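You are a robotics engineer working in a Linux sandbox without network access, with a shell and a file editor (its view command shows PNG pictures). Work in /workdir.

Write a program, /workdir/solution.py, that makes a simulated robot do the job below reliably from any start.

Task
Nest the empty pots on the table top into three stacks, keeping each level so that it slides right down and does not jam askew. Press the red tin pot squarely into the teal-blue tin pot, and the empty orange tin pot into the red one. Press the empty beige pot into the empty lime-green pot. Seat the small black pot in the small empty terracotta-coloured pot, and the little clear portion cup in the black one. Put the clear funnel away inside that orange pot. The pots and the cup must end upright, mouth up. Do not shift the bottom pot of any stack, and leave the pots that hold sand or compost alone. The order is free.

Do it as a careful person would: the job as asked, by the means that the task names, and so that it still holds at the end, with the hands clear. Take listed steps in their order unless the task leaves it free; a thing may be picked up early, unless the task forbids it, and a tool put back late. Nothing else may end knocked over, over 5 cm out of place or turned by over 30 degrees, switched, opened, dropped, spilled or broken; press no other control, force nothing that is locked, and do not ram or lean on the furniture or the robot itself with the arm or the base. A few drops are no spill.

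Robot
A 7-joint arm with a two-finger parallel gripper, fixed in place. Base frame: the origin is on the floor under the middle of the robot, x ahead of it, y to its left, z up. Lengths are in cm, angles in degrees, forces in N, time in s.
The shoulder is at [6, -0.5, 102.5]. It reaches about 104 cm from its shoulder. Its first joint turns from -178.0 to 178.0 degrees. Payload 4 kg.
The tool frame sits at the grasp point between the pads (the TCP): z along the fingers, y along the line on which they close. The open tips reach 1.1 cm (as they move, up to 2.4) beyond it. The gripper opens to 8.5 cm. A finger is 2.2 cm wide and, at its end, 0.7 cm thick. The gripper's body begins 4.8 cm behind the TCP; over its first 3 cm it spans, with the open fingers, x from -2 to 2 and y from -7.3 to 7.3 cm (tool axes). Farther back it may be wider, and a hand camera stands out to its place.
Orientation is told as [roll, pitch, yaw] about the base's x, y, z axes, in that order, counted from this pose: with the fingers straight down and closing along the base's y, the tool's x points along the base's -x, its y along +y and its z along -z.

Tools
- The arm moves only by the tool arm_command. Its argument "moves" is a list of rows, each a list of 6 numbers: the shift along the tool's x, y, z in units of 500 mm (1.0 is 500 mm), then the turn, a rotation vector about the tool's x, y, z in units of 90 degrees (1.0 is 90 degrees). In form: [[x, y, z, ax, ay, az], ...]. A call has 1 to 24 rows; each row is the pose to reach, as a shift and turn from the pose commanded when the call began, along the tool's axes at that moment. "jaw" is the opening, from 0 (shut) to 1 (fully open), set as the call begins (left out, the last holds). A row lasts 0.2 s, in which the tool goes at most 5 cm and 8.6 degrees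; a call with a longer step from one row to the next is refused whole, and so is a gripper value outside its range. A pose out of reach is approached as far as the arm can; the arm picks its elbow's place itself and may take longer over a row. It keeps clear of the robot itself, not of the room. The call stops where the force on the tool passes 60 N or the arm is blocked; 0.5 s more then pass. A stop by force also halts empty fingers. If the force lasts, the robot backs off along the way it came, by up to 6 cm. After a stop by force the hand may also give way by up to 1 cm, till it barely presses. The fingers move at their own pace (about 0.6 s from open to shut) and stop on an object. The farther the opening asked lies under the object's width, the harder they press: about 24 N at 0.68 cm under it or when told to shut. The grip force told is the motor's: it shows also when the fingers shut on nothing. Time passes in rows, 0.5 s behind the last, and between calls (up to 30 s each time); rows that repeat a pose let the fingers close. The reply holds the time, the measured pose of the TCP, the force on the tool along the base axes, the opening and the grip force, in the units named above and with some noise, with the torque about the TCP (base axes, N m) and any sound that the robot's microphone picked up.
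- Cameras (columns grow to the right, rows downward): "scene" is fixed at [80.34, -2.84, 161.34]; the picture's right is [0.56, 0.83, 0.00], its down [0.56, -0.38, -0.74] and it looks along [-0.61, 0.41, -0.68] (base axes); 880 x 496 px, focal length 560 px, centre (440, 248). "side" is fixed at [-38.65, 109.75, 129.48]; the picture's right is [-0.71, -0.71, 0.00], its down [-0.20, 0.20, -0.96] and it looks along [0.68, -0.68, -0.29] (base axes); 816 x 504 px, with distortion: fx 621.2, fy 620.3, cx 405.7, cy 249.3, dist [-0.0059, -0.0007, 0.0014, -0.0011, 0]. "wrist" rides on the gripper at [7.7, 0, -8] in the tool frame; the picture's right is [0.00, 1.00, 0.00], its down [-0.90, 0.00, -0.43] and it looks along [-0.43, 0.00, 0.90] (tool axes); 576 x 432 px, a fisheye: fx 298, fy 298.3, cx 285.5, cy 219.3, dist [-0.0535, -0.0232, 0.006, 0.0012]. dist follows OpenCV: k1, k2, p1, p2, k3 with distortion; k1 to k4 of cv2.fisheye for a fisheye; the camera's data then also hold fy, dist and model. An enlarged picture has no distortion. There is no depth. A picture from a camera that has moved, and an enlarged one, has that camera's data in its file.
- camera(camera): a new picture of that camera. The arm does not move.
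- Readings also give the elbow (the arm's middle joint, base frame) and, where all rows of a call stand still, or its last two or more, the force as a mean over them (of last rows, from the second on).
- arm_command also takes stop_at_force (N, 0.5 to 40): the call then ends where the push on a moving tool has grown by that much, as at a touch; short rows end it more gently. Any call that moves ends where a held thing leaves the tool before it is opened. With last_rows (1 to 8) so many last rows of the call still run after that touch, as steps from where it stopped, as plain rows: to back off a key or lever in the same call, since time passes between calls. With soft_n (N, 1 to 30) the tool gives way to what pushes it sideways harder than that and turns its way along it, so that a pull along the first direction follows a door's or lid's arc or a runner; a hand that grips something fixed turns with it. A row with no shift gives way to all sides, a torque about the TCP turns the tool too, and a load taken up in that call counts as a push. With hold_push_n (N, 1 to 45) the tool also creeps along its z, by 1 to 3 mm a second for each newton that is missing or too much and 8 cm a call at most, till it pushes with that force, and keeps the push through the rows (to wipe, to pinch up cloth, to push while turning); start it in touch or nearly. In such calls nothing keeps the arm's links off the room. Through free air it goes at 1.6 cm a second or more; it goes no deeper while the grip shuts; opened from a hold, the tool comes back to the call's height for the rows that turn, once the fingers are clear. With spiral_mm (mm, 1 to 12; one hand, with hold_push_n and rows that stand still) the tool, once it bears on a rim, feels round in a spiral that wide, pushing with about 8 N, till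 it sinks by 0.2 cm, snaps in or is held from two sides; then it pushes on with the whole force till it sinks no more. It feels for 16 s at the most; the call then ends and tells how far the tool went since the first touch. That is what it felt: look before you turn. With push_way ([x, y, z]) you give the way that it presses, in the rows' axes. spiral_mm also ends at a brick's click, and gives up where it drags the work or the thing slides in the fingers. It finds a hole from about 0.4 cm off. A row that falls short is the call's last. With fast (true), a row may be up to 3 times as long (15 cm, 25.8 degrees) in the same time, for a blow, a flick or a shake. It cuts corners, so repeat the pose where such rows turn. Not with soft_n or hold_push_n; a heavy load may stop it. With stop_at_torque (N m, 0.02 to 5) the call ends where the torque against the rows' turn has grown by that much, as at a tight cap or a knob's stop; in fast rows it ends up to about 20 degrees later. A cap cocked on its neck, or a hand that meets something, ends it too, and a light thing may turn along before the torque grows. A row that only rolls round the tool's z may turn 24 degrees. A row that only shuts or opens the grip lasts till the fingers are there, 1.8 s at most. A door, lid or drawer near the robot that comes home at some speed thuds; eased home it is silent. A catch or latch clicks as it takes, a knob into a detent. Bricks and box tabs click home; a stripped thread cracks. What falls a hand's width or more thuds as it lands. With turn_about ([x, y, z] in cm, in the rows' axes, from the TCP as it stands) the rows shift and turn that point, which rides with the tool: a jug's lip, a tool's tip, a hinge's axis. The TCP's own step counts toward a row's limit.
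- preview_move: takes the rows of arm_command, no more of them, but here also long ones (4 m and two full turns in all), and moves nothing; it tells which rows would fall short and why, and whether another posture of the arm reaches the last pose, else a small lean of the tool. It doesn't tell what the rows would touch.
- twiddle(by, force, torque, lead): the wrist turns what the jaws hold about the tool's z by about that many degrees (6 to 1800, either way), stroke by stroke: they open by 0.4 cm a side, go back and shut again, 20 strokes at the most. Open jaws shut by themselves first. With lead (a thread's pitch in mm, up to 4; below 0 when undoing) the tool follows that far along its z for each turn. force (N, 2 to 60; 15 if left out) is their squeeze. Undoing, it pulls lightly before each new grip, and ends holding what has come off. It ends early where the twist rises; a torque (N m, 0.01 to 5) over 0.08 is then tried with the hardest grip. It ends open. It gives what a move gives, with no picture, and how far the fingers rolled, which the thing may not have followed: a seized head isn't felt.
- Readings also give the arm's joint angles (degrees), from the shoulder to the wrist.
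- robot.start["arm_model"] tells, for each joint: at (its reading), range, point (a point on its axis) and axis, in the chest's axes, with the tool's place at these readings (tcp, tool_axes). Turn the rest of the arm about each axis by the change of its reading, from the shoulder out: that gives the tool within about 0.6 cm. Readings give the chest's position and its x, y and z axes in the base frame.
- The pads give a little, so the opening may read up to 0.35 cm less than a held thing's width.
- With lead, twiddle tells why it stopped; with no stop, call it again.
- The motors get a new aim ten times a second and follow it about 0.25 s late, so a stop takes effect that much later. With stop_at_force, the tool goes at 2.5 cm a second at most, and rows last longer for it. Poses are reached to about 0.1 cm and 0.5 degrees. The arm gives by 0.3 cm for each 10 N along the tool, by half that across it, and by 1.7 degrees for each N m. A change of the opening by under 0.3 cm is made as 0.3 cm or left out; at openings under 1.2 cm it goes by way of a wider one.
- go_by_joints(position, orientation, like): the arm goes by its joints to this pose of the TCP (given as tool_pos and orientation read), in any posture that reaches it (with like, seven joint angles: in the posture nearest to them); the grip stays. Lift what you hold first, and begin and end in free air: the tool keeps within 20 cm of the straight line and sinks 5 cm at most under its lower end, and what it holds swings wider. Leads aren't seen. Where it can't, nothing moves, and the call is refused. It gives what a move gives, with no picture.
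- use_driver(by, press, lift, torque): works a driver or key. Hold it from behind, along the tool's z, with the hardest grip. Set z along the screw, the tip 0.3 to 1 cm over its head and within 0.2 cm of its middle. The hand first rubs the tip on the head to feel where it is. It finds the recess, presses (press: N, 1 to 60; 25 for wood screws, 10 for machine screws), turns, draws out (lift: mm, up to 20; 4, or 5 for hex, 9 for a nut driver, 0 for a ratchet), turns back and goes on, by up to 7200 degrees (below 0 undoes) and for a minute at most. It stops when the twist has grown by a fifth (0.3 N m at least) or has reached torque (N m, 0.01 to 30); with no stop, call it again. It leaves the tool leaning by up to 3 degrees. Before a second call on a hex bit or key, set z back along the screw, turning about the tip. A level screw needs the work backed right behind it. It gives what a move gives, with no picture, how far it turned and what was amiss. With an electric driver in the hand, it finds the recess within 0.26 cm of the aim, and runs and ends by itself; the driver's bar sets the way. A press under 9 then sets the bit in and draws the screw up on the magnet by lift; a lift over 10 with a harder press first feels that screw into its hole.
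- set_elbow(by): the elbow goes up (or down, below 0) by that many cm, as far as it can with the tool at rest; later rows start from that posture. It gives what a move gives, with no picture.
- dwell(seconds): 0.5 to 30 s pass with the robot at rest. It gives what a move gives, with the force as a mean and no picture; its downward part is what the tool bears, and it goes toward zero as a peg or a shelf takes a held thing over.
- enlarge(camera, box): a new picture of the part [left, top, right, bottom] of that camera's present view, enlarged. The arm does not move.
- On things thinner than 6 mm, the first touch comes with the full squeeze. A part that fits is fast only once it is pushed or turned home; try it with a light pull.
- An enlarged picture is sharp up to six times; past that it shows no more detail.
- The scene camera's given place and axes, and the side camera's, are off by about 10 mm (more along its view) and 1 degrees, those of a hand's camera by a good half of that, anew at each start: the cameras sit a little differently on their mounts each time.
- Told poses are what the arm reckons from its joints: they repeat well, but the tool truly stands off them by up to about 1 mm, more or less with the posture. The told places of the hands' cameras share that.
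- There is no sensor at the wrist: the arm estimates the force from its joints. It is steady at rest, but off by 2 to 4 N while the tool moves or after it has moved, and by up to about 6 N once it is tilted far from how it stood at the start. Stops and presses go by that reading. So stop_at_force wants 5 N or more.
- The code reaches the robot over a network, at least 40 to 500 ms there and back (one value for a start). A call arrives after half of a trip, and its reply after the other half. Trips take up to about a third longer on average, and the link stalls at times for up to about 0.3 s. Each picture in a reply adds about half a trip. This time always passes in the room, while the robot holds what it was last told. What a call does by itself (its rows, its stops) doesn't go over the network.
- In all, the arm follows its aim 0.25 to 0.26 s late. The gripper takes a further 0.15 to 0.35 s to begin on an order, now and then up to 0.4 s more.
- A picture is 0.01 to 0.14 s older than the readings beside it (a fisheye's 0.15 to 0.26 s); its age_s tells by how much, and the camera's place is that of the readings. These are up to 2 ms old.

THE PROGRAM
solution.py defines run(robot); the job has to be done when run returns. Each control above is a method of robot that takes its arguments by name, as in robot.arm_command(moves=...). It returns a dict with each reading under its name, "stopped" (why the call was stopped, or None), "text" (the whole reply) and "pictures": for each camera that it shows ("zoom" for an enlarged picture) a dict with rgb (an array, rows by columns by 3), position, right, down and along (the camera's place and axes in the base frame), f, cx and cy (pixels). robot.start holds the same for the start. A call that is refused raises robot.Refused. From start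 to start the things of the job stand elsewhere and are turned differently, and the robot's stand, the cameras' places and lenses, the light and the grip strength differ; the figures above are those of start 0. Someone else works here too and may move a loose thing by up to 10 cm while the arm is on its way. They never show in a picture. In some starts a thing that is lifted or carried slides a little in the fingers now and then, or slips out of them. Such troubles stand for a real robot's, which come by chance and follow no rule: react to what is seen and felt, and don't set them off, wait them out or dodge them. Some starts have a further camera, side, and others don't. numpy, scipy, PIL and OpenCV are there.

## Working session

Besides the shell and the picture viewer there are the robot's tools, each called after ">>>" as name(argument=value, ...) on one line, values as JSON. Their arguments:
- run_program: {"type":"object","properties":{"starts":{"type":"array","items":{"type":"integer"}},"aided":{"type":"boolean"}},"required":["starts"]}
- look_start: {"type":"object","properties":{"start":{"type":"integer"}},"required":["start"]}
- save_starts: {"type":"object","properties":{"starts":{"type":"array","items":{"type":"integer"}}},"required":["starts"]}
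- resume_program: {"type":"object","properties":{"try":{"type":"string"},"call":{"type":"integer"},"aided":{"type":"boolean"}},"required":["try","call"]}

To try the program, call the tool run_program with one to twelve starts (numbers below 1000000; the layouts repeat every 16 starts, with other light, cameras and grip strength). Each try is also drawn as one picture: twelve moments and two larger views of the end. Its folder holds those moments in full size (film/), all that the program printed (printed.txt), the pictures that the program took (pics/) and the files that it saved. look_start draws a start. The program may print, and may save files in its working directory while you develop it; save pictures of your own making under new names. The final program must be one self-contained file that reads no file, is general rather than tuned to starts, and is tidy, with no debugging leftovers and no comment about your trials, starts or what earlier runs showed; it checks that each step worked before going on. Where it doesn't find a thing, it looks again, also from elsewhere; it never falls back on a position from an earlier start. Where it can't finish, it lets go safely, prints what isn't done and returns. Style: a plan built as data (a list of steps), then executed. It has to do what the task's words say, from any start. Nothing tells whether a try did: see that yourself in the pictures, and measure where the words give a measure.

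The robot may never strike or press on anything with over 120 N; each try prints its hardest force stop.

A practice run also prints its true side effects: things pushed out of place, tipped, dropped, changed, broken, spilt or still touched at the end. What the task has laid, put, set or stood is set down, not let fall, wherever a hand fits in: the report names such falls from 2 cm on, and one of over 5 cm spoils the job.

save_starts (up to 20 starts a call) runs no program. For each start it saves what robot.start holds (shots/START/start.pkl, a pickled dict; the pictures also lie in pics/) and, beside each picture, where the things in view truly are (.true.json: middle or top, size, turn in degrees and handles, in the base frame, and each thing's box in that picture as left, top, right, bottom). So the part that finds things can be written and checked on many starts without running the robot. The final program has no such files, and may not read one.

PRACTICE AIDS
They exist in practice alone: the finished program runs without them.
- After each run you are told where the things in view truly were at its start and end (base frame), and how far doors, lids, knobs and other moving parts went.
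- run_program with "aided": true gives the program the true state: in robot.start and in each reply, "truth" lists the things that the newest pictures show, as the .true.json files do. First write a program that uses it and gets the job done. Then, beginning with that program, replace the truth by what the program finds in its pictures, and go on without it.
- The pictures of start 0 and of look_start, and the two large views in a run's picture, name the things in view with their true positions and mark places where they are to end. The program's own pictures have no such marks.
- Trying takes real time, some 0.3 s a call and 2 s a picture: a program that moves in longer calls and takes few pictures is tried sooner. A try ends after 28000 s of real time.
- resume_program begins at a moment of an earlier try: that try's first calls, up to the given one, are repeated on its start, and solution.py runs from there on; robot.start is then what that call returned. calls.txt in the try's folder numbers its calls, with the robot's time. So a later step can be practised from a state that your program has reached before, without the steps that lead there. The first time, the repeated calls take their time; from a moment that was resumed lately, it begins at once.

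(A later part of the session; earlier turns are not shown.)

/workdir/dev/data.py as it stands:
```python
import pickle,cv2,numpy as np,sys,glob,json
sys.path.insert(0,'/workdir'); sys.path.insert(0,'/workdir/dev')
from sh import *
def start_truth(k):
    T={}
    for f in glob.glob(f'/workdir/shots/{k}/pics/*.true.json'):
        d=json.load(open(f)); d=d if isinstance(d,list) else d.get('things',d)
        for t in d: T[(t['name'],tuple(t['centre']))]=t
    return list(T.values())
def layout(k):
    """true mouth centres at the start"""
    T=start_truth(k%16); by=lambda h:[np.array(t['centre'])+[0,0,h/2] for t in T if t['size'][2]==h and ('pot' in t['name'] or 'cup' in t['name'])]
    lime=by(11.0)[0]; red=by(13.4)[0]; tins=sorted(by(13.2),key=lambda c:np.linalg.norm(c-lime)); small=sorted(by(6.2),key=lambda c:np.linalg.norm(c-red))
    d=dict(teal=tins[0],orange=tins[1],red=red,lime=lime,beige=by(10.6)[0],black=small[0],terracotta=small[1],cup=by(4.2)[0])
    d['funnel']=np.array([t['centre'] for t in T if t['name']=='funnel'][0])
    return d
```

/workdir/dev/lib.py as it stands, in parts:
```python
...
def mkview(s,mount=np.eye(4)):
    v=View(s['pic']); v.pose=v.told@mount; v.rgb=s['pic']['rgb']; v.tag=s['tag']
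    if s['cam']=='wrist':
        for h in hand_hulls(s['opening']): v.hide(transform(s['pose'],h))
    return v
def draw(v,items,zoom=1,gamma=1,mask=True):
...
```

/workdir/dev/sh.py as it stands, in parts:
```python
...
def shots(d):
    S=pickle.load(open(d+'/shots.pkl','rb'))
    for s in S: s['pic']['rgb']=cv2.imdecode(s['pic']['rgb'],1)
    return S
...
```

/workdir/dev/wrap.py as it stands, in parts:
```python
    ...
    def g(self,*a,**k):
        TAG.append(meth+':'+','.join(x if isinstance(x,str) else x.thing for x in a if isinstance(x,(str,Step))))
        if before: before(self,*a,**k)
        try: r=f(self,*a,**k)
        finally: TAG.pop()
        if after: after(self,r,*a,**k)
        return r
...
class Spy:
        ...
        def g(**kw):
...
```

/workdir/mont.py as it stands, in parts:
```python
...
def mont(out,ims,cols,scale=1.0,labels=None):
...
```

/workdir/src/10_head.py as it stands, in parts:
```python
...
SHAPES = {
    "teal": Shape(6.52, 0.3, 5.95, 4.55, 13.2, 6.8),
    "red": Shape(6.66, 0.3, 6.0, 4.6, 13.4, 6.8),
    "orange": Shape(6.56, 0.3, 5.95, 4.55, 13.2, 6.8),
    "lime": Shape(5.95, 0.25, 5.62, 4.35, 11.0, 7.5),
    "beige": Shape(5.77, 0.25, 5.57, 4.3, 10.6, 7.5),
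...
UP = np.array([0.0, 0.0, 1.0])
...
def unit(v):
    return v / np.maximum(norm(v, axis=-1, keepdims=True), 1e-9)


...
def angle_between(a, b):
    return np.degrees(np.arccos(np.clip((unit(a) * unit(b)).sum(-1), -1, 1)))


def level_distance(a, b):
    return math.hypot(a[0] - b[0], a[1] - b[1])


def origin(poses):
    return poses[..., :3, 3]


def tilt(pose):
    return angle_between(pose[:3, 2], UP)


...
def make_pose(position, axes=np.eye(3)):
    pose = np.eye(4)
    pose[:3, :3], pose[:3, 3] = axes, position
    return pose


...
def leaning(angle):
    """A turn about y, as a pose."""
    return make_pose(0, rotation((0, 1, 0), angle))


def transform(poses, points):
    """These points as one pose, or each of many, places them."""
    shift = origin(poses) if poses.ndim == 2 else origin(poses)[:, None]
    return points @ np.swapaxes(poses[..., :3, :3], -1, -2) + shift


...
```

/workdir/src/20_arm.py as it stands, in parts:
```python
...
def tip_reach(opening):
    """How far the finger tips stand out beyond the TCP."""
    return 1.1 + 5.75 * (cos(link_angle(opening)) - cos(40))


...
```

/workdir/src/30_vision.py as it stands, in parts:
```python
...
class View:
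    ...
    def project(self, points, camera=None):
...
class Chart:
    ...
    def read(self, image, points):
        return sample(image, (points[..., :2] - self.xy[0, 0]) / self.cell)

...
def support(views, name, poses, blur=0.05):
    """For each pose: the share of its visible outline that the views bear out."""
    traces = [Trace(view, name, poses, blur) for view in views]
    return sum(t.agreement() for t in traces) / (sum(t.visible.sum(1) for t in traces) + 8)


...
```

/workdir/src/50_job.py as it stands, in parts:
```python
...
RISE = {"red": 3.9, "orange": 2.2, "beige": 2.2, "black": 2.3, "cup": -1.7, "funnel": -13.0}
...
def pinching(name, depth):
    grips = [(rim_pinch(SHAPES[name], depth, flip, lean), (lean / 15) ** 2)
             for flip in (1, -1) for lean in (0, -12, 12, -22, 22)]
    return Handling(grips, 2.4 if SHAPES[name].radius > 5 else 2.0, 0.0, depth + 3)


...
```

```bash
cd /workdir; cat > /tmp/t3.py <<'E'
exec(open('/workdir/dev/lib.py').read())
KIND={'teal':('tin',13.2),'red':('tin',13.4),'orange':('tin',13.2),'lime':('fibre',11.0),'beige':('fibre',10.6),'terracotta':('spare',6.2),'black':('spare',6.2)}
ims=[];lab=[]
for d in ('runs/010_start0','runs/011_start0','runs/011_start9','runs/011_start15'):
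    S=shots(d)
    for i,s in enumerate(S):
        n,hold=s['held']
        if n not in KIND or 'take' not in s['tag']: continue
        P=s['pose']@hold; c=transform(P,-UP*SHAPES[n].height/2)
        T=[t for t in s['truth'] if t['name'].startswith(KIND[n][0]) and t['size'][2]==KIND[n][1]]
        t=min(T,key=lambda t:norm(t['centre']-c))
        mouth=np.array(t['centre'])+UP*SHAPES[n].height/2
        tips=transform(s['pose'],UP*tip_reach(.5)); out=unit(s['pose'][:3,1]*[1,1,0]); out*=np.sign(out@(tips-mouth))
        depth=mouth[2]-tips[2]
        print(d[5:],n,'w',s['opening'],'depth',round(depth,2),'wall at top',round(out@(tips-mouth)+depth*np.tan(np.radians(SHAPES[n].taper)),2),'model',SHAPES[n].wall,'side',round(np.cross(UP,out)@(tips-mouth),2),'tilt',t['tilt'],'lean',round(180-tilt(s['pose']),1))
        if n=='black':
            for k in (i,i+1):
                v=mkview(S[k],S[k]['mount']); im=draw(v,[],2,0.55,False); uv=v.project(origin(S[k]['pose']@hold))*2
                ims.append(cv2.getRectSubPix(im,(480,420),tuple(uv.tolist()))); lab.append(d[5:]+f' {k}')
mont('v/a.png',ims,4,0.8,lab)
E
python3 /tmp/t3.py
```

```text
010_start0 red w 0.57 depth 2.79 wall at top 6.16 model 6.0 side -0.06 tilt 1 lean 7.0
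010_start0 orange w 0.36 depth 1.74 wall at top 5.99 model 5.95 side -0.26 tilt 1 lean 6.7
010_start0 beige w 0.36 depth 1.35 wall at top 5.44 model 5.57 side 0.23 tilt 2 lean 14.4
010_start0 black w 0.53 depth 1.8 wall at top 3.53 model 3.55 side -0.14 tilt 1 lean 14.4
010_start0 black w 0.53 depth 1.83 wall at top 3.56 model 3.55 side -0.18 tilt 1 lean 14.3
010_start0 black w 0.57 depth 1.7 wall at top 3.53 model 3.55 side -0.21 tilt 1 lean 14.2
010_start0 black w 0.61 depth 1.65 wall at top 3.54 model 3.55 side -0.12 tilt 1 lean 14.3
010_start0 black w 0.61 depth 1.82 wall at top 3.6 model 3.55 side -0.19 tilt 1 lean 14.6
011_start0 red w 0.57 depth 2.62 wall at top 6.17 model 6.0 side -0.05 tilt 1 lean 6.7
011_start0 orange w 0.32 depth 1.38 wall at top 5.96 model 5.95 side -0.16 tilt 2 lean 6.6
011_start0 black w 0.48 depth 1.65 wall at top 3.62 model 3.55 side -0.12 tilt 1 lean 14.3
011_start9 red w 0.53 depth 2.83 wall at top 6.16 model 6.0 side -0.04 tilt 1 lean 6.4
011_start9 orange w 0.48 depth 1.51 wall at top 6.04 model 5.95 side -0.16 tilt 1 lean 6.9
011_start9 beige w 0.29 depth 1.44 wall at top 5.54 model 5.57 side -0.12 tilt 1 lean 7.5
011_start9 black w 0.55 depth 1.68 wall at top 3.56 model 3.55 side -0.08 tilt 2 lean 7.8
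011_start15 red w 0.29 depth 2.79 wall at top 6.08 model 6.0 side 0.19 tilt 1 lean 6.8
011_start15 orange w 0.32 depth 1.55 wall at top 6.04 model 5.95 side -0.16 tilt 1 lean 6.9
011_start15 beige w 0.52 depth 1.52 wall at top 5.53 model 5.57 side 0.08 tilt 1 lean 7.3
011_start15 black w 0.52 depth 1.57 wall at top 3.53 model 3.55 side -0.04 tilt 2 lean 8.0
```

View /workdir/v/a.png

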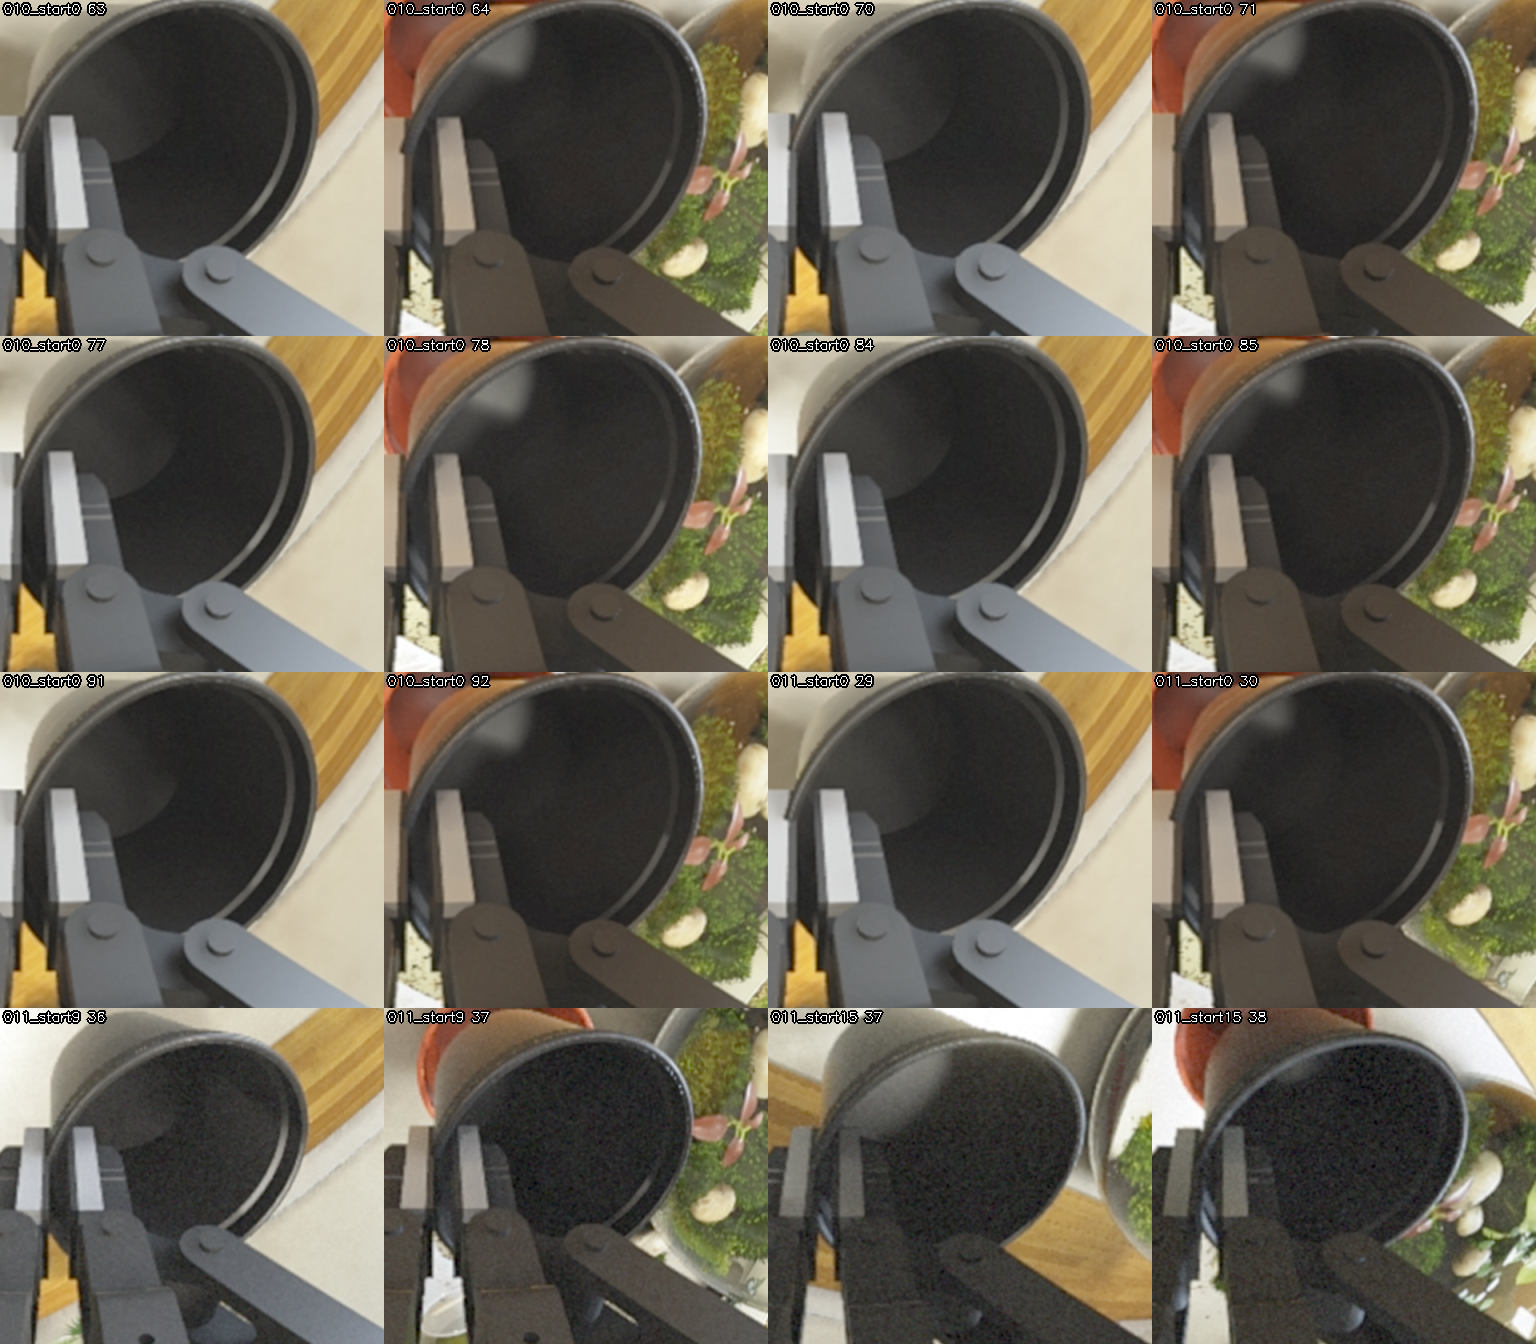

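```bash
cd /workdir; cat > /tmp/t4.py <<'E'
exec(open('/workdir/dev/lib.py').read())
KIND={'teal':('tin',13.2),'red':('tin',13.4),'orange':('tin',13.2),'lime':('fibre',11.0),'beige':('fibre',10.6),'terracotta':('spare',6.2),'black':('spare',6.2)}
import dataclasses
for n,wl in (('red',6.14),('orange',6.0),('beige',5.52)): SHAPES[n]=dataclasses.replace(SHAPES[n],wall=wl)
CH=np.array(list(itertools.product(np.arange(-0.2,1.7,0.1),np.arange(-8,8.1,1.0),np.arange(-0.3,0.31,0.1))))
CP=np.array([make_pose((sd,0,sl))@leaning(sw) for sl,sw,sd in CH])
for d in ('runs/010_start0','runs/011_start0','runs/011_start9','runs/011_start15'):
    S=shots(d)
    for i,s in enumerate(S):
        n,hold=s['held']
        if n not in KIND: continue
        if 'take' in s['tag']:
            G=[inv(g) for g,_ in pinching(n,min(RISE[n]-0.4,3.0)-0.2).grips]
            h0=min(G,key=lambda g:norm(origin(g)-origin(hold))+angle_between(g[:3,2],hold[:3,2])/5)
        v=mkview(s,s['mount'])
        sc=support([v],n,s['pose']@CP@h0); base=support([v],n,s['pose']@h0)[0]
        k=(sc-np.abs(CH)@[0.02,0.008,0.1]).argmax(); 
        def err(h):
            P=s['pose']@h; c=transform(P,-UP*SHAPES[n].height/2)
            T=[t for t in s['truth'] if t['name'].startswith(KIND[n][0]) and t['size'][2]==KIND[n][1]]
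            t=min(T,key=lambda t:norm(t['centre']-c)); return f"{level_distance(c,t['centre']):.2f} {c[2]-t['centre'][2]:5.2f} t{tilt(P):.1f}/{t['tilt']}"
        print(d[5:],i,n,f'{base:.2f} {sc[k]:.2f} {sc.max():.2f}',CH[k],CH[sc.argmax()],'| nominal',err(h0),'| fit',err(CP[k]@h0))
E
python3 /tmp/t4.py
```

```text
010_start0 18 red 0.63 0.62 0.63 [0. 0. 0.] [ 0.1  0.  -0.1] | nominal 0.05  0.01 t0.2/1 | fit 0.05  0.01 t0.2/1
010_start0 19 red 0.52 0.62 0.62 [0.2 0.  0. ] [0.2 0.  0. ] | nominal 0.06  0.24 t0.1/1 | fit 0.04  0.04 t0.1/1
010_start0 28 orange 0.44 0.58 0.58 [0.  1.  0.1] [0.  1.  0.1] | nominal 0.27 -0.16 t0.1/1 | fit 0.04 -0.16 t0.9/1
010_start0 29 orange 0.33 0.40 0.40 [-0.1  1.   0.1] [-0.1  1.   0.1] | nominal 0.26 -0.23 t1.5/0 | fit 0.02 -0.13 t2.0/0
010_start0 53 beige 0.27 0.40 0.40 [0.2 1.  0.1] [ 0.1 -1.   0.2] | nominal 0.26  0.11 t0.4/2 | fit 0.14 -0.11 t1.1/2
010_start0 54 beige 0.20 0.47 0.47 [0.2 0.  0.2] [0.2 0.  0.2] | nominal 0.20  0.09 t0.8/2 | fit 0.14 -0.15 t0.8/2
010_start0 63 black 0.38 0.57 0.57 [-0.2 -1.  -0.1] [-0.2 -2.  -0.1] | nominal 0.15 -0.29 t0.1/1 | fit 0.09 -0.12 t1.0/1
010_start0 64 black 0.32 0.47 0.47 [-0.1  0.  -0.2] [-0.2  2.  -0.2] | nominal 0.14 -0.24 t1.5/1 | fit 0.10 -0.18 t1.5/1
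010_start0 70 black 0.34 0.59 0.59 [-0.2  0.  -0.2] [-0.2  0.  -0.2] | nominal 0.18 -0.32 t0.1/1 | fit 0.06 -0.16 t0.1/1
010_start0 71 black 0.31 0.46 0.46 [-0.2  0.  -0.2] [-0.2  4.  -0.3] | nominal 0.13 -0.33 t2.0/1 | fit 0.11 -0.17 t2.0/1
010_start0 77 black 0.34 0.58 0.58 [-0.1  0.  -0.2] [-0.1  0.  -0.2] | nominal 0.21 -0.19 t0.2/1 | fit 0.04 -0.13 t0.2/1
010_start0 78 black 0.32 0.47 0.47 [-0.2  0.  -0.2] [-0.2  3.  -0.3] | nominal 0.23 -0.20 t2.7/2 | fit 0.02 -0.04 t2.7/2
010_start0 84 black 0.37 0.58 0.59 [-0.1 -1.  -0.1] [-0.1 -2.  -0.1] | nominal 0.12 -0.14 t0.1/1 | fit 0.08 -0.07 t1.1/1
010_start0 85 black 0.34 0.48 0.48 [ 0.   0.  -0.3] [-0.1  4.  -0.3] | nominal 0.15 -0.16 t1.9/1 | fit 0.17 -0.21 t1.9/1
010_start0 91 black 0.34 0.59 0.59 [-0.2  0.  -0.2] [-0.2  0.  -0.2] | nominal 0.20 -0.29 t0.2/1 | fit 0.05 -0.14 t0.2/1
010_start0 92 black 0.31 0.48 0.48 [-0.2  0.  -0.2] [-0.2  1.  -0.2] | nominal 0.20 -0.25 t1.0/1 | fit 0.04 -0.09 t1.0/1
011_start0 18 red 0.61 0.62 0.63 [0.1 0.  0. ] [ 0.2  1.  -0.1] | nominal 0.07  0.15 t0.1/1 | fit 0.06  0.05 t0.1/1
011_start0 19 red 0.60 0.62 0.63 [0.1 0.  0. ] [0.2 1.  0. ] | nominal 0.04  0.17 t0.5/1 | fit 0.04  0.07 t0.5/1
011_start0 24 orange 0.31 0.57 0.58 [0.3 1.  0.1] [0.3 2.  0.1] | nominal 0.16  0.19 t0.2/2 | fit 0.09 -0.11 t1.0/2
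011_start0 25 orange 0.23 0.47 0.47 [0.4 1.  0.1] [0.4 1.  0.1] | nominal 0.20  0.19 t1.8/0 | fit 0.15 -0.20 t2.2/0
011_start0 29 black 0.43 0.58 0.59 [ 0.1 -1.  -0.1] [ 0.1 -2.  -0.1] | nominal 0.12 -0.12 t0.2/1 | fit 0.05 -0.25 t1.2/1
011_start0 30 black 0.36 0.46 0.47 [ 0.   0.  -0.2] [ 0.   2.  -0.2] | nominal 0.13 -0.05 t1.3/1 | fit 0.11 -0.09 t1.3/1
011_start9 18 red 0.40 0.62 0.62 [ 0.   0.  -0.2] [ 0.   0.  -0.2] | nominal 0.05 -0.09 t0.5/1 | fit 0.18 -0.09 t0.5/1
011_start9 19 red 0.43 0.60 0.60 [ 0.   1.  -0.2] [ 0.   1.  -0.2] | nominal 0.02 -0.01 t0.4/1 | fit 0.06 -0.01 t1.3/1
011_start9 24 orange 0.36 0.52 0.52 [0.1 0.  0.2] [0.1 1.  0.2] | nominal 0.16  0.09 t0.1/1 | fit 0.06 -0.01 t0.1/1
011_start9 25 orange 0.37 0.48 0.48 [0.1 1.  0.1] [0.1 1.  0.1] | nominal 0.12  0.13 t0.1/1 | fit 0.13  0.03 t1.1/1
011_start9 30 beige 0.35 0.51 0.51 [ 0.2  0.  -0.1] [ 0.2  1.  -0.1] | nominal 0.12  0.15 t0.1/1 | fit 0.02 -0.05 t0.1/1
011_start9 31 beige 0.31 0.54 0.55 [ 0.1  0.  -0.1] [ 0.3  2.  -0.2] | nominal 0.11  0.16 t0.2/1 | fit 0.03  0.06 t0.2/1
011_start9 36 black 0.37 0.50 0.50 [ 0.2 -2.   0. ] [ 0.2 -3.   0. ] | nominal 0.09 -0.01 t0.3/2 | fit 0.07 -0.21 t1.8/2
011_start9 37 black 0.30 0.38 0.38 [ 0.5  0.  -0.1] [ 0.5  0.  -0.1] | nominal 0.03  0.08 t2.8/4 | fit 0.11 -0.42 t2.8/4
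011_start15 18 red 0.53 0.64 0.65 [0.  0.  0.2] [ 0.  -1.   0.2] | nominal 0.18 -0.01 t0.2/1 | fit 0.07 -0.01 t0.2/1
011_start15 19 red 0.22 0.64 0.64 [ 0.7 -1.   0.2] [ 0.7 -1.   0.2] | nominal 0.16  0.64 t0.7/0 | fit 0.07 -0.06 t0.8/0
011_start15 24 orange 0.39 0.64 0.64 [ 0.   1.  -0.3] [ 0.   2.  -0.3] | nominal 0.12  0.05 t0.5/1 | fit 0.06  0.05 t0.5/1
011_start15 25 orange 0.31 0.57 0.57 [ 0.   0.  -0.3] [ 0.   1.  -0.3] | nominal 0.14  0.03 t1.2/0 | fit 0.16  0.03 t1.2/0
011_start15 31 beige 0.33 0.36 0.36 [0.1 0.  0.1] [0.1 2.  0.2] | nominal 0.08  0.05 t0.2/1 | fit 0.03 -0.05 t0.2/1
011_start15 32 beige 0.30 0.34 0.35 [0.1 0.  0.1] [-0.1  1.   0.2] | nominal 0.05  0.15 t0.4/1 | fit 0.07  0.05 t0.4/1
011_start15 37 black 0.37 0.41 0.42 [0.1 0.  0. ] [ 0.5 -5.  -0.1] | nominal 0.04  0.11 t0.0/2 | fit 0.05  0.01 t0.0/2
011_start15 38 black 0.40 0.46 0.46 [ 0.1  2.  -0.1] [ 0.1  2.  -0.1] | nominal 0.06  0.12 t3.2/4 | fit 0.10  0.02 t1.7/4
```

```bash
cd /workdir && ls && wc -l src/*.py dev/*.py && cat src/10_head.py src/20_arm.py
```

```text
build.sh
dev
mont.py
pics
runs
shots
solution.py
src
start0
tab.py
v
   202 src/10_head.py
   263 src/20_arm.py
   328 src/30_vision.py
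   325 src/40_world.py
   374 src/50_job.py
    91 dev/base.py
    29 dev/cam.py
    16 dev/data.py
     6 dev/devlog.py
    13 dev/e1.py
    25 dev/e2.py
    27 dev/e3.py
   159 dev/e4.py
   159 dev/e5.py
   180 dev/e6.py
     8 dev/ed.py
    31 dev/fun.py
    28 dev/lib.py
     9 dev/sh.py
    11 dev/t1.py
    25 dev/t2.py
    47 dev/t3.py
    34 dev/t4.py
    16 dev/t5.py
    39 dev/t6.py
    26 dev/t7.py
    14 dev/t_route.py
    83 dev/wrap.py
    11 dev/x_collect.py
     8 dev/x_press.py
     9 dev/x_repress.py
  2596 total
"""Nest the empty pots into three stacks and put the funnel away in the orange one.

The wrist camera is calibrated on the pots' rims and then finds everything.  A pot
is pinched by its wall, measured in the hand, levelled, lowered and pressed home.
The hand fits deep into a pot only when nearly shut, so the funnel is first stood
on its mouth and then lowered in by its spout.

Lengths are in cm, angles in degrees, forces in N; a pose is a 4 x 4 matrix in the
base frame.
"""
import contextlib
import functools
import itertools
import math
from dataclasses import dataclass
from typing import Callable

import cv2
import numpy as np
from numpy.linalg import inv, norm
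from scipy.optimize import least_squares
from scipy.spatial.transform import Rotation


@dataclass(frozen=True)
class Shape:
    """An upright, tapered pot."""
    radius: float       # outside of the rim
    rim: float          # width of the rim
    wall: float         # radius of the wall's middle, at the top
    foot: float         # radius at the bottom
    height: float
    taper: float        # lean of the wall


NAMES = {"teal": "teal-blue tin pot", "red": "red tin pot", "orange": "orange tin pot",
         "lime": "lime-green pot", "beige": "beige pot", "terracotta": "terracotta-coloured pot",
         "black": "black pot", "cup": "portion cup", "funnel": "funnel"}
SHAPES = {
    "teal": Shape(6.52, 0.3, 5.95, 4.55, 13.2, 6.8),
    "red": Shape(6.66, 0.3, 6.0, 4.6, 13.4, 6.8),
    "orange": Shape(6.56, 0.3, 5.95, 4.55, 13.2, 6.8),
    "lime": Shape(5.95, 0.25, 5.62, 4.35, 11.0, 7.5),
    "beige": Shape(5.77, 0.25, 5.57, 4.3, 10.6, 7.5),
    "terracotta": Shape(4.03, 0.3, 3.55, 2.75, 6.2, 8.0),
    "black": Shape(4.03, 0.3, 3.55, 2.75, 6.2, 8.0),
    "cup": Shape(2.72, 0.25, 2.42, 1.8, 4.2, 9.0),
}
COLOURS = {     # ranges of hue, saturation and value
    "teal": ((165, 208), (0.22, 1), (0.08, 1)),
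    "red": ((-22, 2), (0.6, 1), (0.15, 1)),
    "orange": ((8, 42), (0.78, 1), (0.45, 1)),
    "lime": ((52, 80), (0.45, 1), (0.3, 1)),
    "beige": ((28, 54), (0.18, 0.66), (0.35, 1)),
    "terracotta": ((2, 24), (0.55, 1), (0.08, 0.75)),
    "black": ((0, 360), (0, 0.62), (0, 0.35)),
    "cup": ((0, 360), (0, 0.35), (0.35, 1)),
    "funnel": ((0, 360), (0, 0.35), (0.35, 1)),
    "terrarium": ((45, 125), (0.35, 1), (0.05, 0.9)),
}
FUNNEL_LENGTH = 8.0
FUNNEL_PROFILE = ((0.0, 3.0), (0.5, 3.0), (4.3, 0.52), (8.0, 0.39))   # (from the mouth, radius)
FUNNEL_REST = 19.0      # lying on its side, it points this far down to the spout
# A glass terrarium as steps of (radius, top).
JAR_PROFILE = ((11.3, 9), (11.1, 10), (10.8, 11), (10.5, 12), (10.1, 13), (9.6, 14), (9.1, 15), (8.5, 16),
               (7.9, 17), (7.3, 18), (6.6, 20), (5.3, 22), (4.6, 27.2))
CLUTTER_HEIGHT = 6.0    # corks, pebbles and sticks stay under this

UP = np.array([0.0, 0.0, 1.0])
HAND_DOWN = np.diag([-1.0, 1.0, -1.0])
SHOULDER = np.array([6.0, 0.0, 102.5])
UPPER_ARM, FOREARM, WRIST_TO_TCP = 42.08, 31.43, 30.95
MAST_AZIMUTH = 110.0    # farther left, the upper arm meets the robot's own mast
FULL_OPENING = 8.5


class StepFailed(Exception):
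    """This attempt at a step did not work."""


# ------------------------------------------------------------------ geometry

def sin(angle):
    return np.sin(np.radians(angle))


def cos(angle):
    return np.cos(np.radians(angle))


def unit(v):
    return v / np.maximum(norm(v, axis=-1, keepdims=True), 1e-9)


def heading(angle):
    """Level unit vector(s) at this azimuth."""
    return np.stack([cos(angle), sin(angle), np.zeros(np.shape(angle))], -1)


def azimuth(v):
    return math.degrees(math.atan2(v[1], v[0]))


def angle_between(a, b):
    return np.degrees(np.arccos(np.clip((unit(a) * unit(b)).sum(-1), -1, 1)))


def level_distance(a, b):
    return math.hypot(a[0] - b[0], a[1] - b[1])


def origin(poses):
    return poses[..., :3, 3]


def tilt(pose):
    return angle_between(pose[:3, 2], UP)


def rotation(axis, angle):
    return Rotation.from_rotvec(unit(np.asarray(axis, float)) * math.radians(angle)).as_matrix()


def rotation_onto(a, b):
    """The smallest rotation that takes direction a to direction b."""
    return rotation(np.cross(a, b), angle_between(a, b))


def make_pose(position, axes=np.eye(3)):
    pose = np.eye(4)
    pose[:3, :3], pose[:3, 3] = axes, position
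    return pose


def tool_axes(y, z):
    return np.stack([np.cross(y, z), y, z], 1)


def moved(poses, shift):
    poses = np.array(poses)
    poses[..., :3, 3] += shift
    return poses


def backed_off(poses, distance):
    return moved(poses, -distance * poses[..., :3, 2])


def all_round(pose):
    """The pose turned about its own z, in steps of 10 degrees."""
    return pose @ np.array([make_pose(0, rotation(UP, angle)) for angle in range(0, 360, 10)])


def leaning(angle):
    """A turn about y, as a pose."""
    return make_pose(0, rotation((0, 1, 0), angle))


def transform(poses, points):
    """These points as one pose, or each of many, places them."""
    shift = origin(poses) if poses.ndim == 2 else origin(poses)[:, None]
    return points @ np.swapaxes(poses[..., :3, :3], -1, -2) + shift


def pose_gap(a, b):
    """Distance and angle between two poses."""
    turn = Rotation.from_matrix(a[:3, :3].T @ b[:3, :3]).magnitude()
    return norm(a[:3, 3] - b[:3, 3]), math.degrees(turn)


def twist(a, b):
    """The part of the turn from pose a to pose(s) b that is about the vertical."""
    _, _, z, w = Rotation.from_matrix(b[..., :3, :3] @ a[:3, :3].T).as_quat().T
    return (2 * np.degrees(np.arctan2(z, w)) + 180) % 360 - 180


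def around_robot(distance, angle, height):
    return SHOULDER * [1, 1, 0] + distance * heading(angle) + height * UP


def bearing(pose):
    """The azimuth at which the pose lies from the shoulder."""
    return azimuth(origin(pose) - SHOULDER)


def interpolate(a, b, step, turn, spin=None):
    """Poses from a (left out) to b on an arc round the robot; spin is the turn about the vertical."""
    spin = twist(a, b) if spin is None else spin
    rest = Rotation.from_matrix((rotation(UP, spin) @ a[:3, :3]).T @ b[:3, :3]).as_rotvec()
    whole_turn = abs(spin) + math.degrees(norm(rest))
    count = max(1, math.ceil(pose_gap(a, b)[0] / step), math.ceil(whole_turn / turn))
    t = np.arange(1, count + 1)[:, None] / count
    first, last = (np.array([level_distance(origin(pose), SHOULDER), bearing(pose), pose[2, 3]])
                   for pose in (a, b))
    distance, angle, height = (first + t * (last - first)).T
    poses = np.tile(np.eye(4), (count, 1, 1))
    poses[:, :3, 3] = around_robot(distance[:, None], angle, height[:, None])
    poses[:, :3, :3] = (Rotation.from_rotvec(t * UP * math.radians(spin)).as_matrix()
                        @ a[:3, :3] @ Rotation.from_rotvec(t * rest).as_matrix())
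    return poses


# ------------------------------------------------------- the arm and its room

def link_angle(opening):
    return math.degrees(math.asin((opening / 2 - 0.57) / 5.75))


def tip_reach(opening):
    """How far the finger tips stand out beyond the TCP."""
    return 1.1 + 5.75 * (cos(link_angle(opening)) - cos(40))


def hand_spheres(opening):
    """The hand and wrist as spheres (x, y, z, radius) in the tool frame."""
    half, tip, crank = opening / 2, tip_reach(opening), 33.2 - link_angle(opening)
    low = np.array([half + 2.55, tip - 5.1])
    high = np.array([3.06 + 3.17 * cos(crank), -8.35 + 3.17 * sin(crank)])
    spheres = [(0, 0, -7, 2.6), (8.2, 0, -10.2, 2.1), (-4.1, 0, -10.4, 2.6), (0, 0, -13.5, 4.1),
               (0, 0, -17, 4.2), (0, 0, -21, 4.5), (0, 0, -25, 4.8), (0, 0, -WRIST_TO_TCP, 5.6)]
    for side in (-1, 1):
        spheres += [(x, side * (half + 0.6), tip - back, 0.75)
                    for x in (-0.45, 0.45) for back in (0.7, 2.0, 3.4)]
        spheres += [(0, side * y, z, 1.3) for y, z in (low, (low + high) / 2, high)]
        spheres += [(0, side * 2.3, -9, 2.4), (5.5, side * 2.5, -15.8, 2.4)]
    return np.array(spheres, float)


def posture(poses):
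    """Wrist and elbow (held high) for each pose, and the room (cm) left to the joints' limits."""
    x, z = poses[:, :3, 0], poses[:, :3, 2]
    wrist = poses[:, :3, 3] - WRIST_TO_TCP * z
    span = norm(wrist - SHOULDER, axis=1, keepdims=True)
    out = (wrist - SHOULDER) / span
    along = np.minimum((UPPER_ARM ** 2 - FOREARM ** 2 + span ** 2) / (2 * span), UPPER_ARM)
    above = unit(UP - out * out[:, 2:])
    elbow = SHOULDER + along * out + np.sqrt(UPPER_ARM ** 2 - along ** 2) * above
    forearm = unit(wrist - elbow)
    side = unit(np.cross(out, above))
    bend_axis = unit(np.cross(z, forearm))
    joint1 = np.degrees(np.arctan2(out[:, 1], out[:, 0]))
    joint2 = 90 - angle_between(elbow - SHOULDER, out * [1, 1, 0])
    joint5 = angle_between(bend_axis, side)
    joint6 = angle_between(forearm, z)
    joint7 = angle_between(x, np.cross(bend_axis, z))
    room = np.min([73.0 - span[:, 0], (MAST_AZIMUTH - joint1) / 3, (joint2 - 5) / 2, (135 - joint5) / 4,
                   (115 - joint6) / 2, (joint6 - 15) / 4, (165 - joint7) / 4], axis=0)
    return wrist, elbow, room


class Room:
    """Upright cylinders (x, y, radius, top) on a floor, and a hand that moves among them."""

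    def __init__(self, cylinders, floor, opening, load=None):
        self.cylinders = np.array(cylinders, float).reshape(-1, 4)
        self.floor = floor
        self.loaded = load is not None
        self.spheres = hand_spheres(opening)
        if self.loaded:
            self.spheres = np.vstack([self.spheres, load])

    def distance(self, points, floor):
        """How far each point is from the nearby cylinders and from a floor at this height."""
        gap = points[..., 2] - floor
        flat = points.reshape(-1, 3)
        off = norm(self.cylinders[:, :2] - np.clip(self.cylinders[:, :2], flat.min(0)[:2], flat.max(0)[:2]), axis=1)
        for x, y, radius, top in self.cylinders[off < self.cylinders[:, 2] + 10]:
            beside = np.hypot(points[..., 0] - x, points[..., 1] - y) - radius
            over = points[..., 2] - top
            gap = np.minimum(gap, np.hypot(np.maximum(beside, 0), np.maximum(over, 0))
                             + np.minimum(np.maximum(beside, over), 0))
        return gap

    def margins(self, poses):
        """For each pose: its distance from all obstacles and its room to the joints' limits."""
        poses = np.asarray(poses).reshape(-1, 4, 4)
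        wrist, elbow, reach = posture(poses)
        forearm = wrist[:, None] + np.linspace(0.15, 1, 7)[:, None] * (elbow - wrist)[:, None]
        centres = np.concatenate([transform(poses, self.spheres[:, :3]), forearm], 1)
        radii = np.concatenate([self.spheres[:, 3], np.full(7, 4.8)])
        return (self.distance(centres, self.floor) - radii).min(1), reach

    def comfort(self, *stages):
        """A score for each of several ways to work, given by their poses at each stage."""
        gap, reach = (m.reshape(len(stages), -1).min(0) for m in self.margins(stages))
        score = 2 * np.sqrt(np.clip(gap, 0, 4)) + np.sqrt(np.clip(reach, 0, 3))
        return np.where((gap < 0.2) | (reach < 0), -math.inf, score)

    def _leg(self, a, b, least):
        """Cost and poses of the straight way from a to b, turning the way the wrist allows."""
        short = twist(a, b)
        for spin in (short, short - math.copysign(360, short)):
            poses = interpolate(a, b, 2.0, 6.0, spin)
            if posture(poses)[2].min() < least[1]:
                continue
            gap, reach = self.margins(poses)
            if gap.min() >= least[0]:
                tight = 1.5 * np.maximum(4 - gap, 0) ** 2 + np.maximum(2 - reach, 0) ** 2
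                return (1 + tight).sum(), (b, spin)
        return math.inf, None

    def _waypoints(self, pose):
        """Poses above this one and shifted; an empty hand may also point down or outward."""
        out = heading(bearing(pose))
        ways = [pose[:3, 2]] + [out * sin(lean) - UP * cos(lean) for lean in (8, 28) if not self.loaded]
        shifts = ((0, 0), (-5, 0), (-12, 0), (6, 0), (13, 0), (-4, 9), (-4, -9))
        poses = np.array([make_pose(origin(pose) + rise * UP + ahead * out + aside * np.cross(UP, out),
                                    rotation_onto(pose[:3, 2], way) @ pose[:3, :3])
                          for rise in (0, 4, 8, 13, 18, 24) for ahead, aside in shifts for way in ways])
        return [pose, *poses[self.comfort(poses) > 0]]

    def route(self, start, goal):
        """A list of (pose, spin) that leads clear of everything to the goal, or None."""
        gap, reach = self.margins([start, goal])
        least = (min(0.5, gap[0] - 0.1, max(gap[1] - 0.1, 0.1)), min(0.0, reach[0] - 0.1))
        cost, leg = self._leg(start, goal, least)
        best = (cost, [leg])
        if cost < 1.3 * len(interpolate(start, goal, 2.0, 6.0)) + 2:
            return best[1]
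        firsts = [(*self._leg(start, via, least), via) for via in self._waypoints(start)]
        lasts = [(*self._leg(via, goal, least), via) for via in self._waypoints(goal)]
        pairs = [(a[0] + b[0] + norm(a[2][:3, 3] - b[2][:3, 3]) / 2, a, b)
                 for a in firsts if a[1] for b in lasts if b[1]]
        pairs.sort(key=lambda pair: pair[0])
        for tried, (bound, first, last) in enumerate(pairs):
            if bound >= best[0] or (tried > 400 and best[0] < math.inf):
                break
            cost, leg = self._leg(first[2], last[2], least)
            if first[0] + cost + last[0] < best[0]:
                best = (first[0] + cost + last[0], [first[1], leg, last[1]])
        return best[1] if best[0] < math.inf else None


class Arm:
    """Moves of the tool to poses in the base frame."""

    def __init__(self, robot):
        self.robot = robot
        self.reading = robot.start

    @property
    def pose(self):
        axes = Rotation.from_euler("xyz", self.reading["orientation"], degrees=True).as_matrix()
        return make_pose(self.reading["tool_pos"], axes @ HAND_DOWN)

    @property
    def opening(self):
        return self.reading["gripper_width"]

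    def send(self, poses, **options):
        """One call through these poses; tells whether it was stopped on the way."""
        steps = inv(self.pose) @ np.asarray(poses)
        turns = Rotation.from_matrix(steps[:, :3, :3]).as_rotvec() / (math.pi / 2)
        rows = np.hstack([steps[:, :3, 3] / 50, turns])
        try:
            self.reading = self.robot.arm_command(moves=rows.tolist(), **options)
        except self.robot.Refused as refusal:
            raise StepFailed(f"the move was refused: {refusal}") from refusal
        return bool(self.reading["stopped"])

    def rest(self, seconds=0.5):
        self.reading = self.robot.dwell(seconds=seconds)

    def unfold(self):
        """Go up and out by the joints, into the posture that the planning counts on."""
        angle = bearing(self.pose)
        with contextlib.suppress(self.robot.Refused):
            self.reading = self.robot.go_by_joints(
                position=around_robot(48, angle, self.pose[2, 3] + 4).tolist(),
                orientation=[0, 14, angle - math.copysign(180, angle)], like=[angle, 17, 0, 52, 0, 97, 0])

    def follow(self, legs, step=3.0, turn=6.0):
        """Go through free air along legs of (pose, spin) and come to rest at their end."""
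        poses = [self.pose]
        for goal, spin in legs:
            poses += list(interpolate(poses[-1], goal, step, turn, spin))
        done = 1
        while done < len(poses):
            chunk = poses[done:done + 22]
            done += len(chunk)
            self._arrive(chunk, step, turn)
        if pose_gap(self.pose, poses[-1])[0] > 0.12:
            self._arrive([poses[-1]], step, turn)

    def _arrive(self, poses, step, turn):
        goal = poses[-1]
        for _ in range(3):
            if self.send(list(poses) + [poses[-1]]):
                raise StepFailed("the move was stopped: " + self.reading["stopped"])
            distance, angle = pose_gap(self.pose, goal)
            if distance < 0.6 and angle < 1.5:
                return
            self.rest()
            distance, angle = pose_gap(self.pose, goal)
            if distance > 6 or angle > 20:
                break
            poses = interpolate(self.pose, goal, step, turn)
        raise StepFailed("the arm fell short of its aim")

    def go(self, goal, step=1.5):
        self.follow([(goal, None)], step, 4.0)

    def travel(self, goal, room):
        """Go to the goal by a route that keeps clear of everything in the room."""
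        legs = room.route(self.pose, goal)
        if legs is None:
            raise StepFailed("there is no clear way")
        self.follow(legs, *((2.0, 5.0) if room.loaded else (3.5, 7.0)))
        self.raise_elbow()

    def raise_elbow(self):
        off = posture(self.pose[None])[1][0] - self.reading["elbow"]
        if norm(off) > 8:
            self.reading = self.robot.set_elbow(by=float(off[2]))

    def feel(self, goal, force=6.0, step=0.3):
        """Go slowly toward the goal; tells whether the tool met something first."""
        poses = interpolate(self.pose, goal, step, 2.0)
        return any(self.send(poses[i:i + 24], stop_at_force=force) for i in range(0, len(poses), 24))

    def press_down(self, force):
        way = self.pose[:3, :3].T @ -UP
        self.send([self.pose] * 10, hold_push_n=force, push_way=way.tolist())

    def set_jaw(self, opening):
        self.send([self.pose] * 4, jaw=float(np.clip(opening / FULL_OPENING, 0, 1)))


def rim_pinch(shape, depth, flip, lean):
    """The tool's pose, in the frame of the mouth's middle, for pinching a pot's wall."""
    out = heading(0)
    down = -(UP * cos(shape.taper) + out * sin(shape.taper))
    normal = out * cos(shape.taper) - UP * sin(shape.taper)
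    axes = tool_axes(flip * normal, down) @ rotation((0, 1, 0), lean)
    tips = out * shape.wall + down * (depth - 0.8 * abs(sin(lean)))
    return make_pose(tips - tip_reach(0.5) * axes[:, 2], axes)


def centred_grip(height, lean=0.0, roll=0.0):
    """The tool's pose, in a body's frame, with the shut tips on its axis at this height."""
    axes = HAND_DOWN @ rotation((1, 0, 0), roll) @ rotation((0, 1, 0), lean)
    return make_pose(UP * height - tip_reach(0.5) * axes[:, 2], axes)


def funnel_grip(lean):
    """The tool's pose, in the lying funnel's frame, across its rim; it leans to the spout."""
    down = np.array([cos(lean - FUNNEL_REST), 0, -sin(lean - FUNNEL_REST)])
    return make_pose(UP * 0.45 + down * (1.1 - tip_reach(6)), tool_axes(heading(-90), down))


def body_spheres(name):
    """Small spheres over a thing, in its own frame."""
    if name == "funnel":
        profile = FUNNEL_PROFILE
    else:
        shape = SHAPES[name]
        profile = ((-0.3, shape.radius), (-shape.height / 2, (shape.radius + shape.foot) / 2),
                   (0.3 - shape.height, shape.foot))
    ring = heading(np.arange(0, 360, 30))
    points = np.vstack([ring * max(radius - 0.3, 0) + UP * height for height, radius in profile])
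    return np.hstack([points, np.full((len(points), 1), 0.4)])


def placed(pose, spheres):
    return np.hstack([transform(pose, spheres[:, :3]), spheres[:, 3:]])
```

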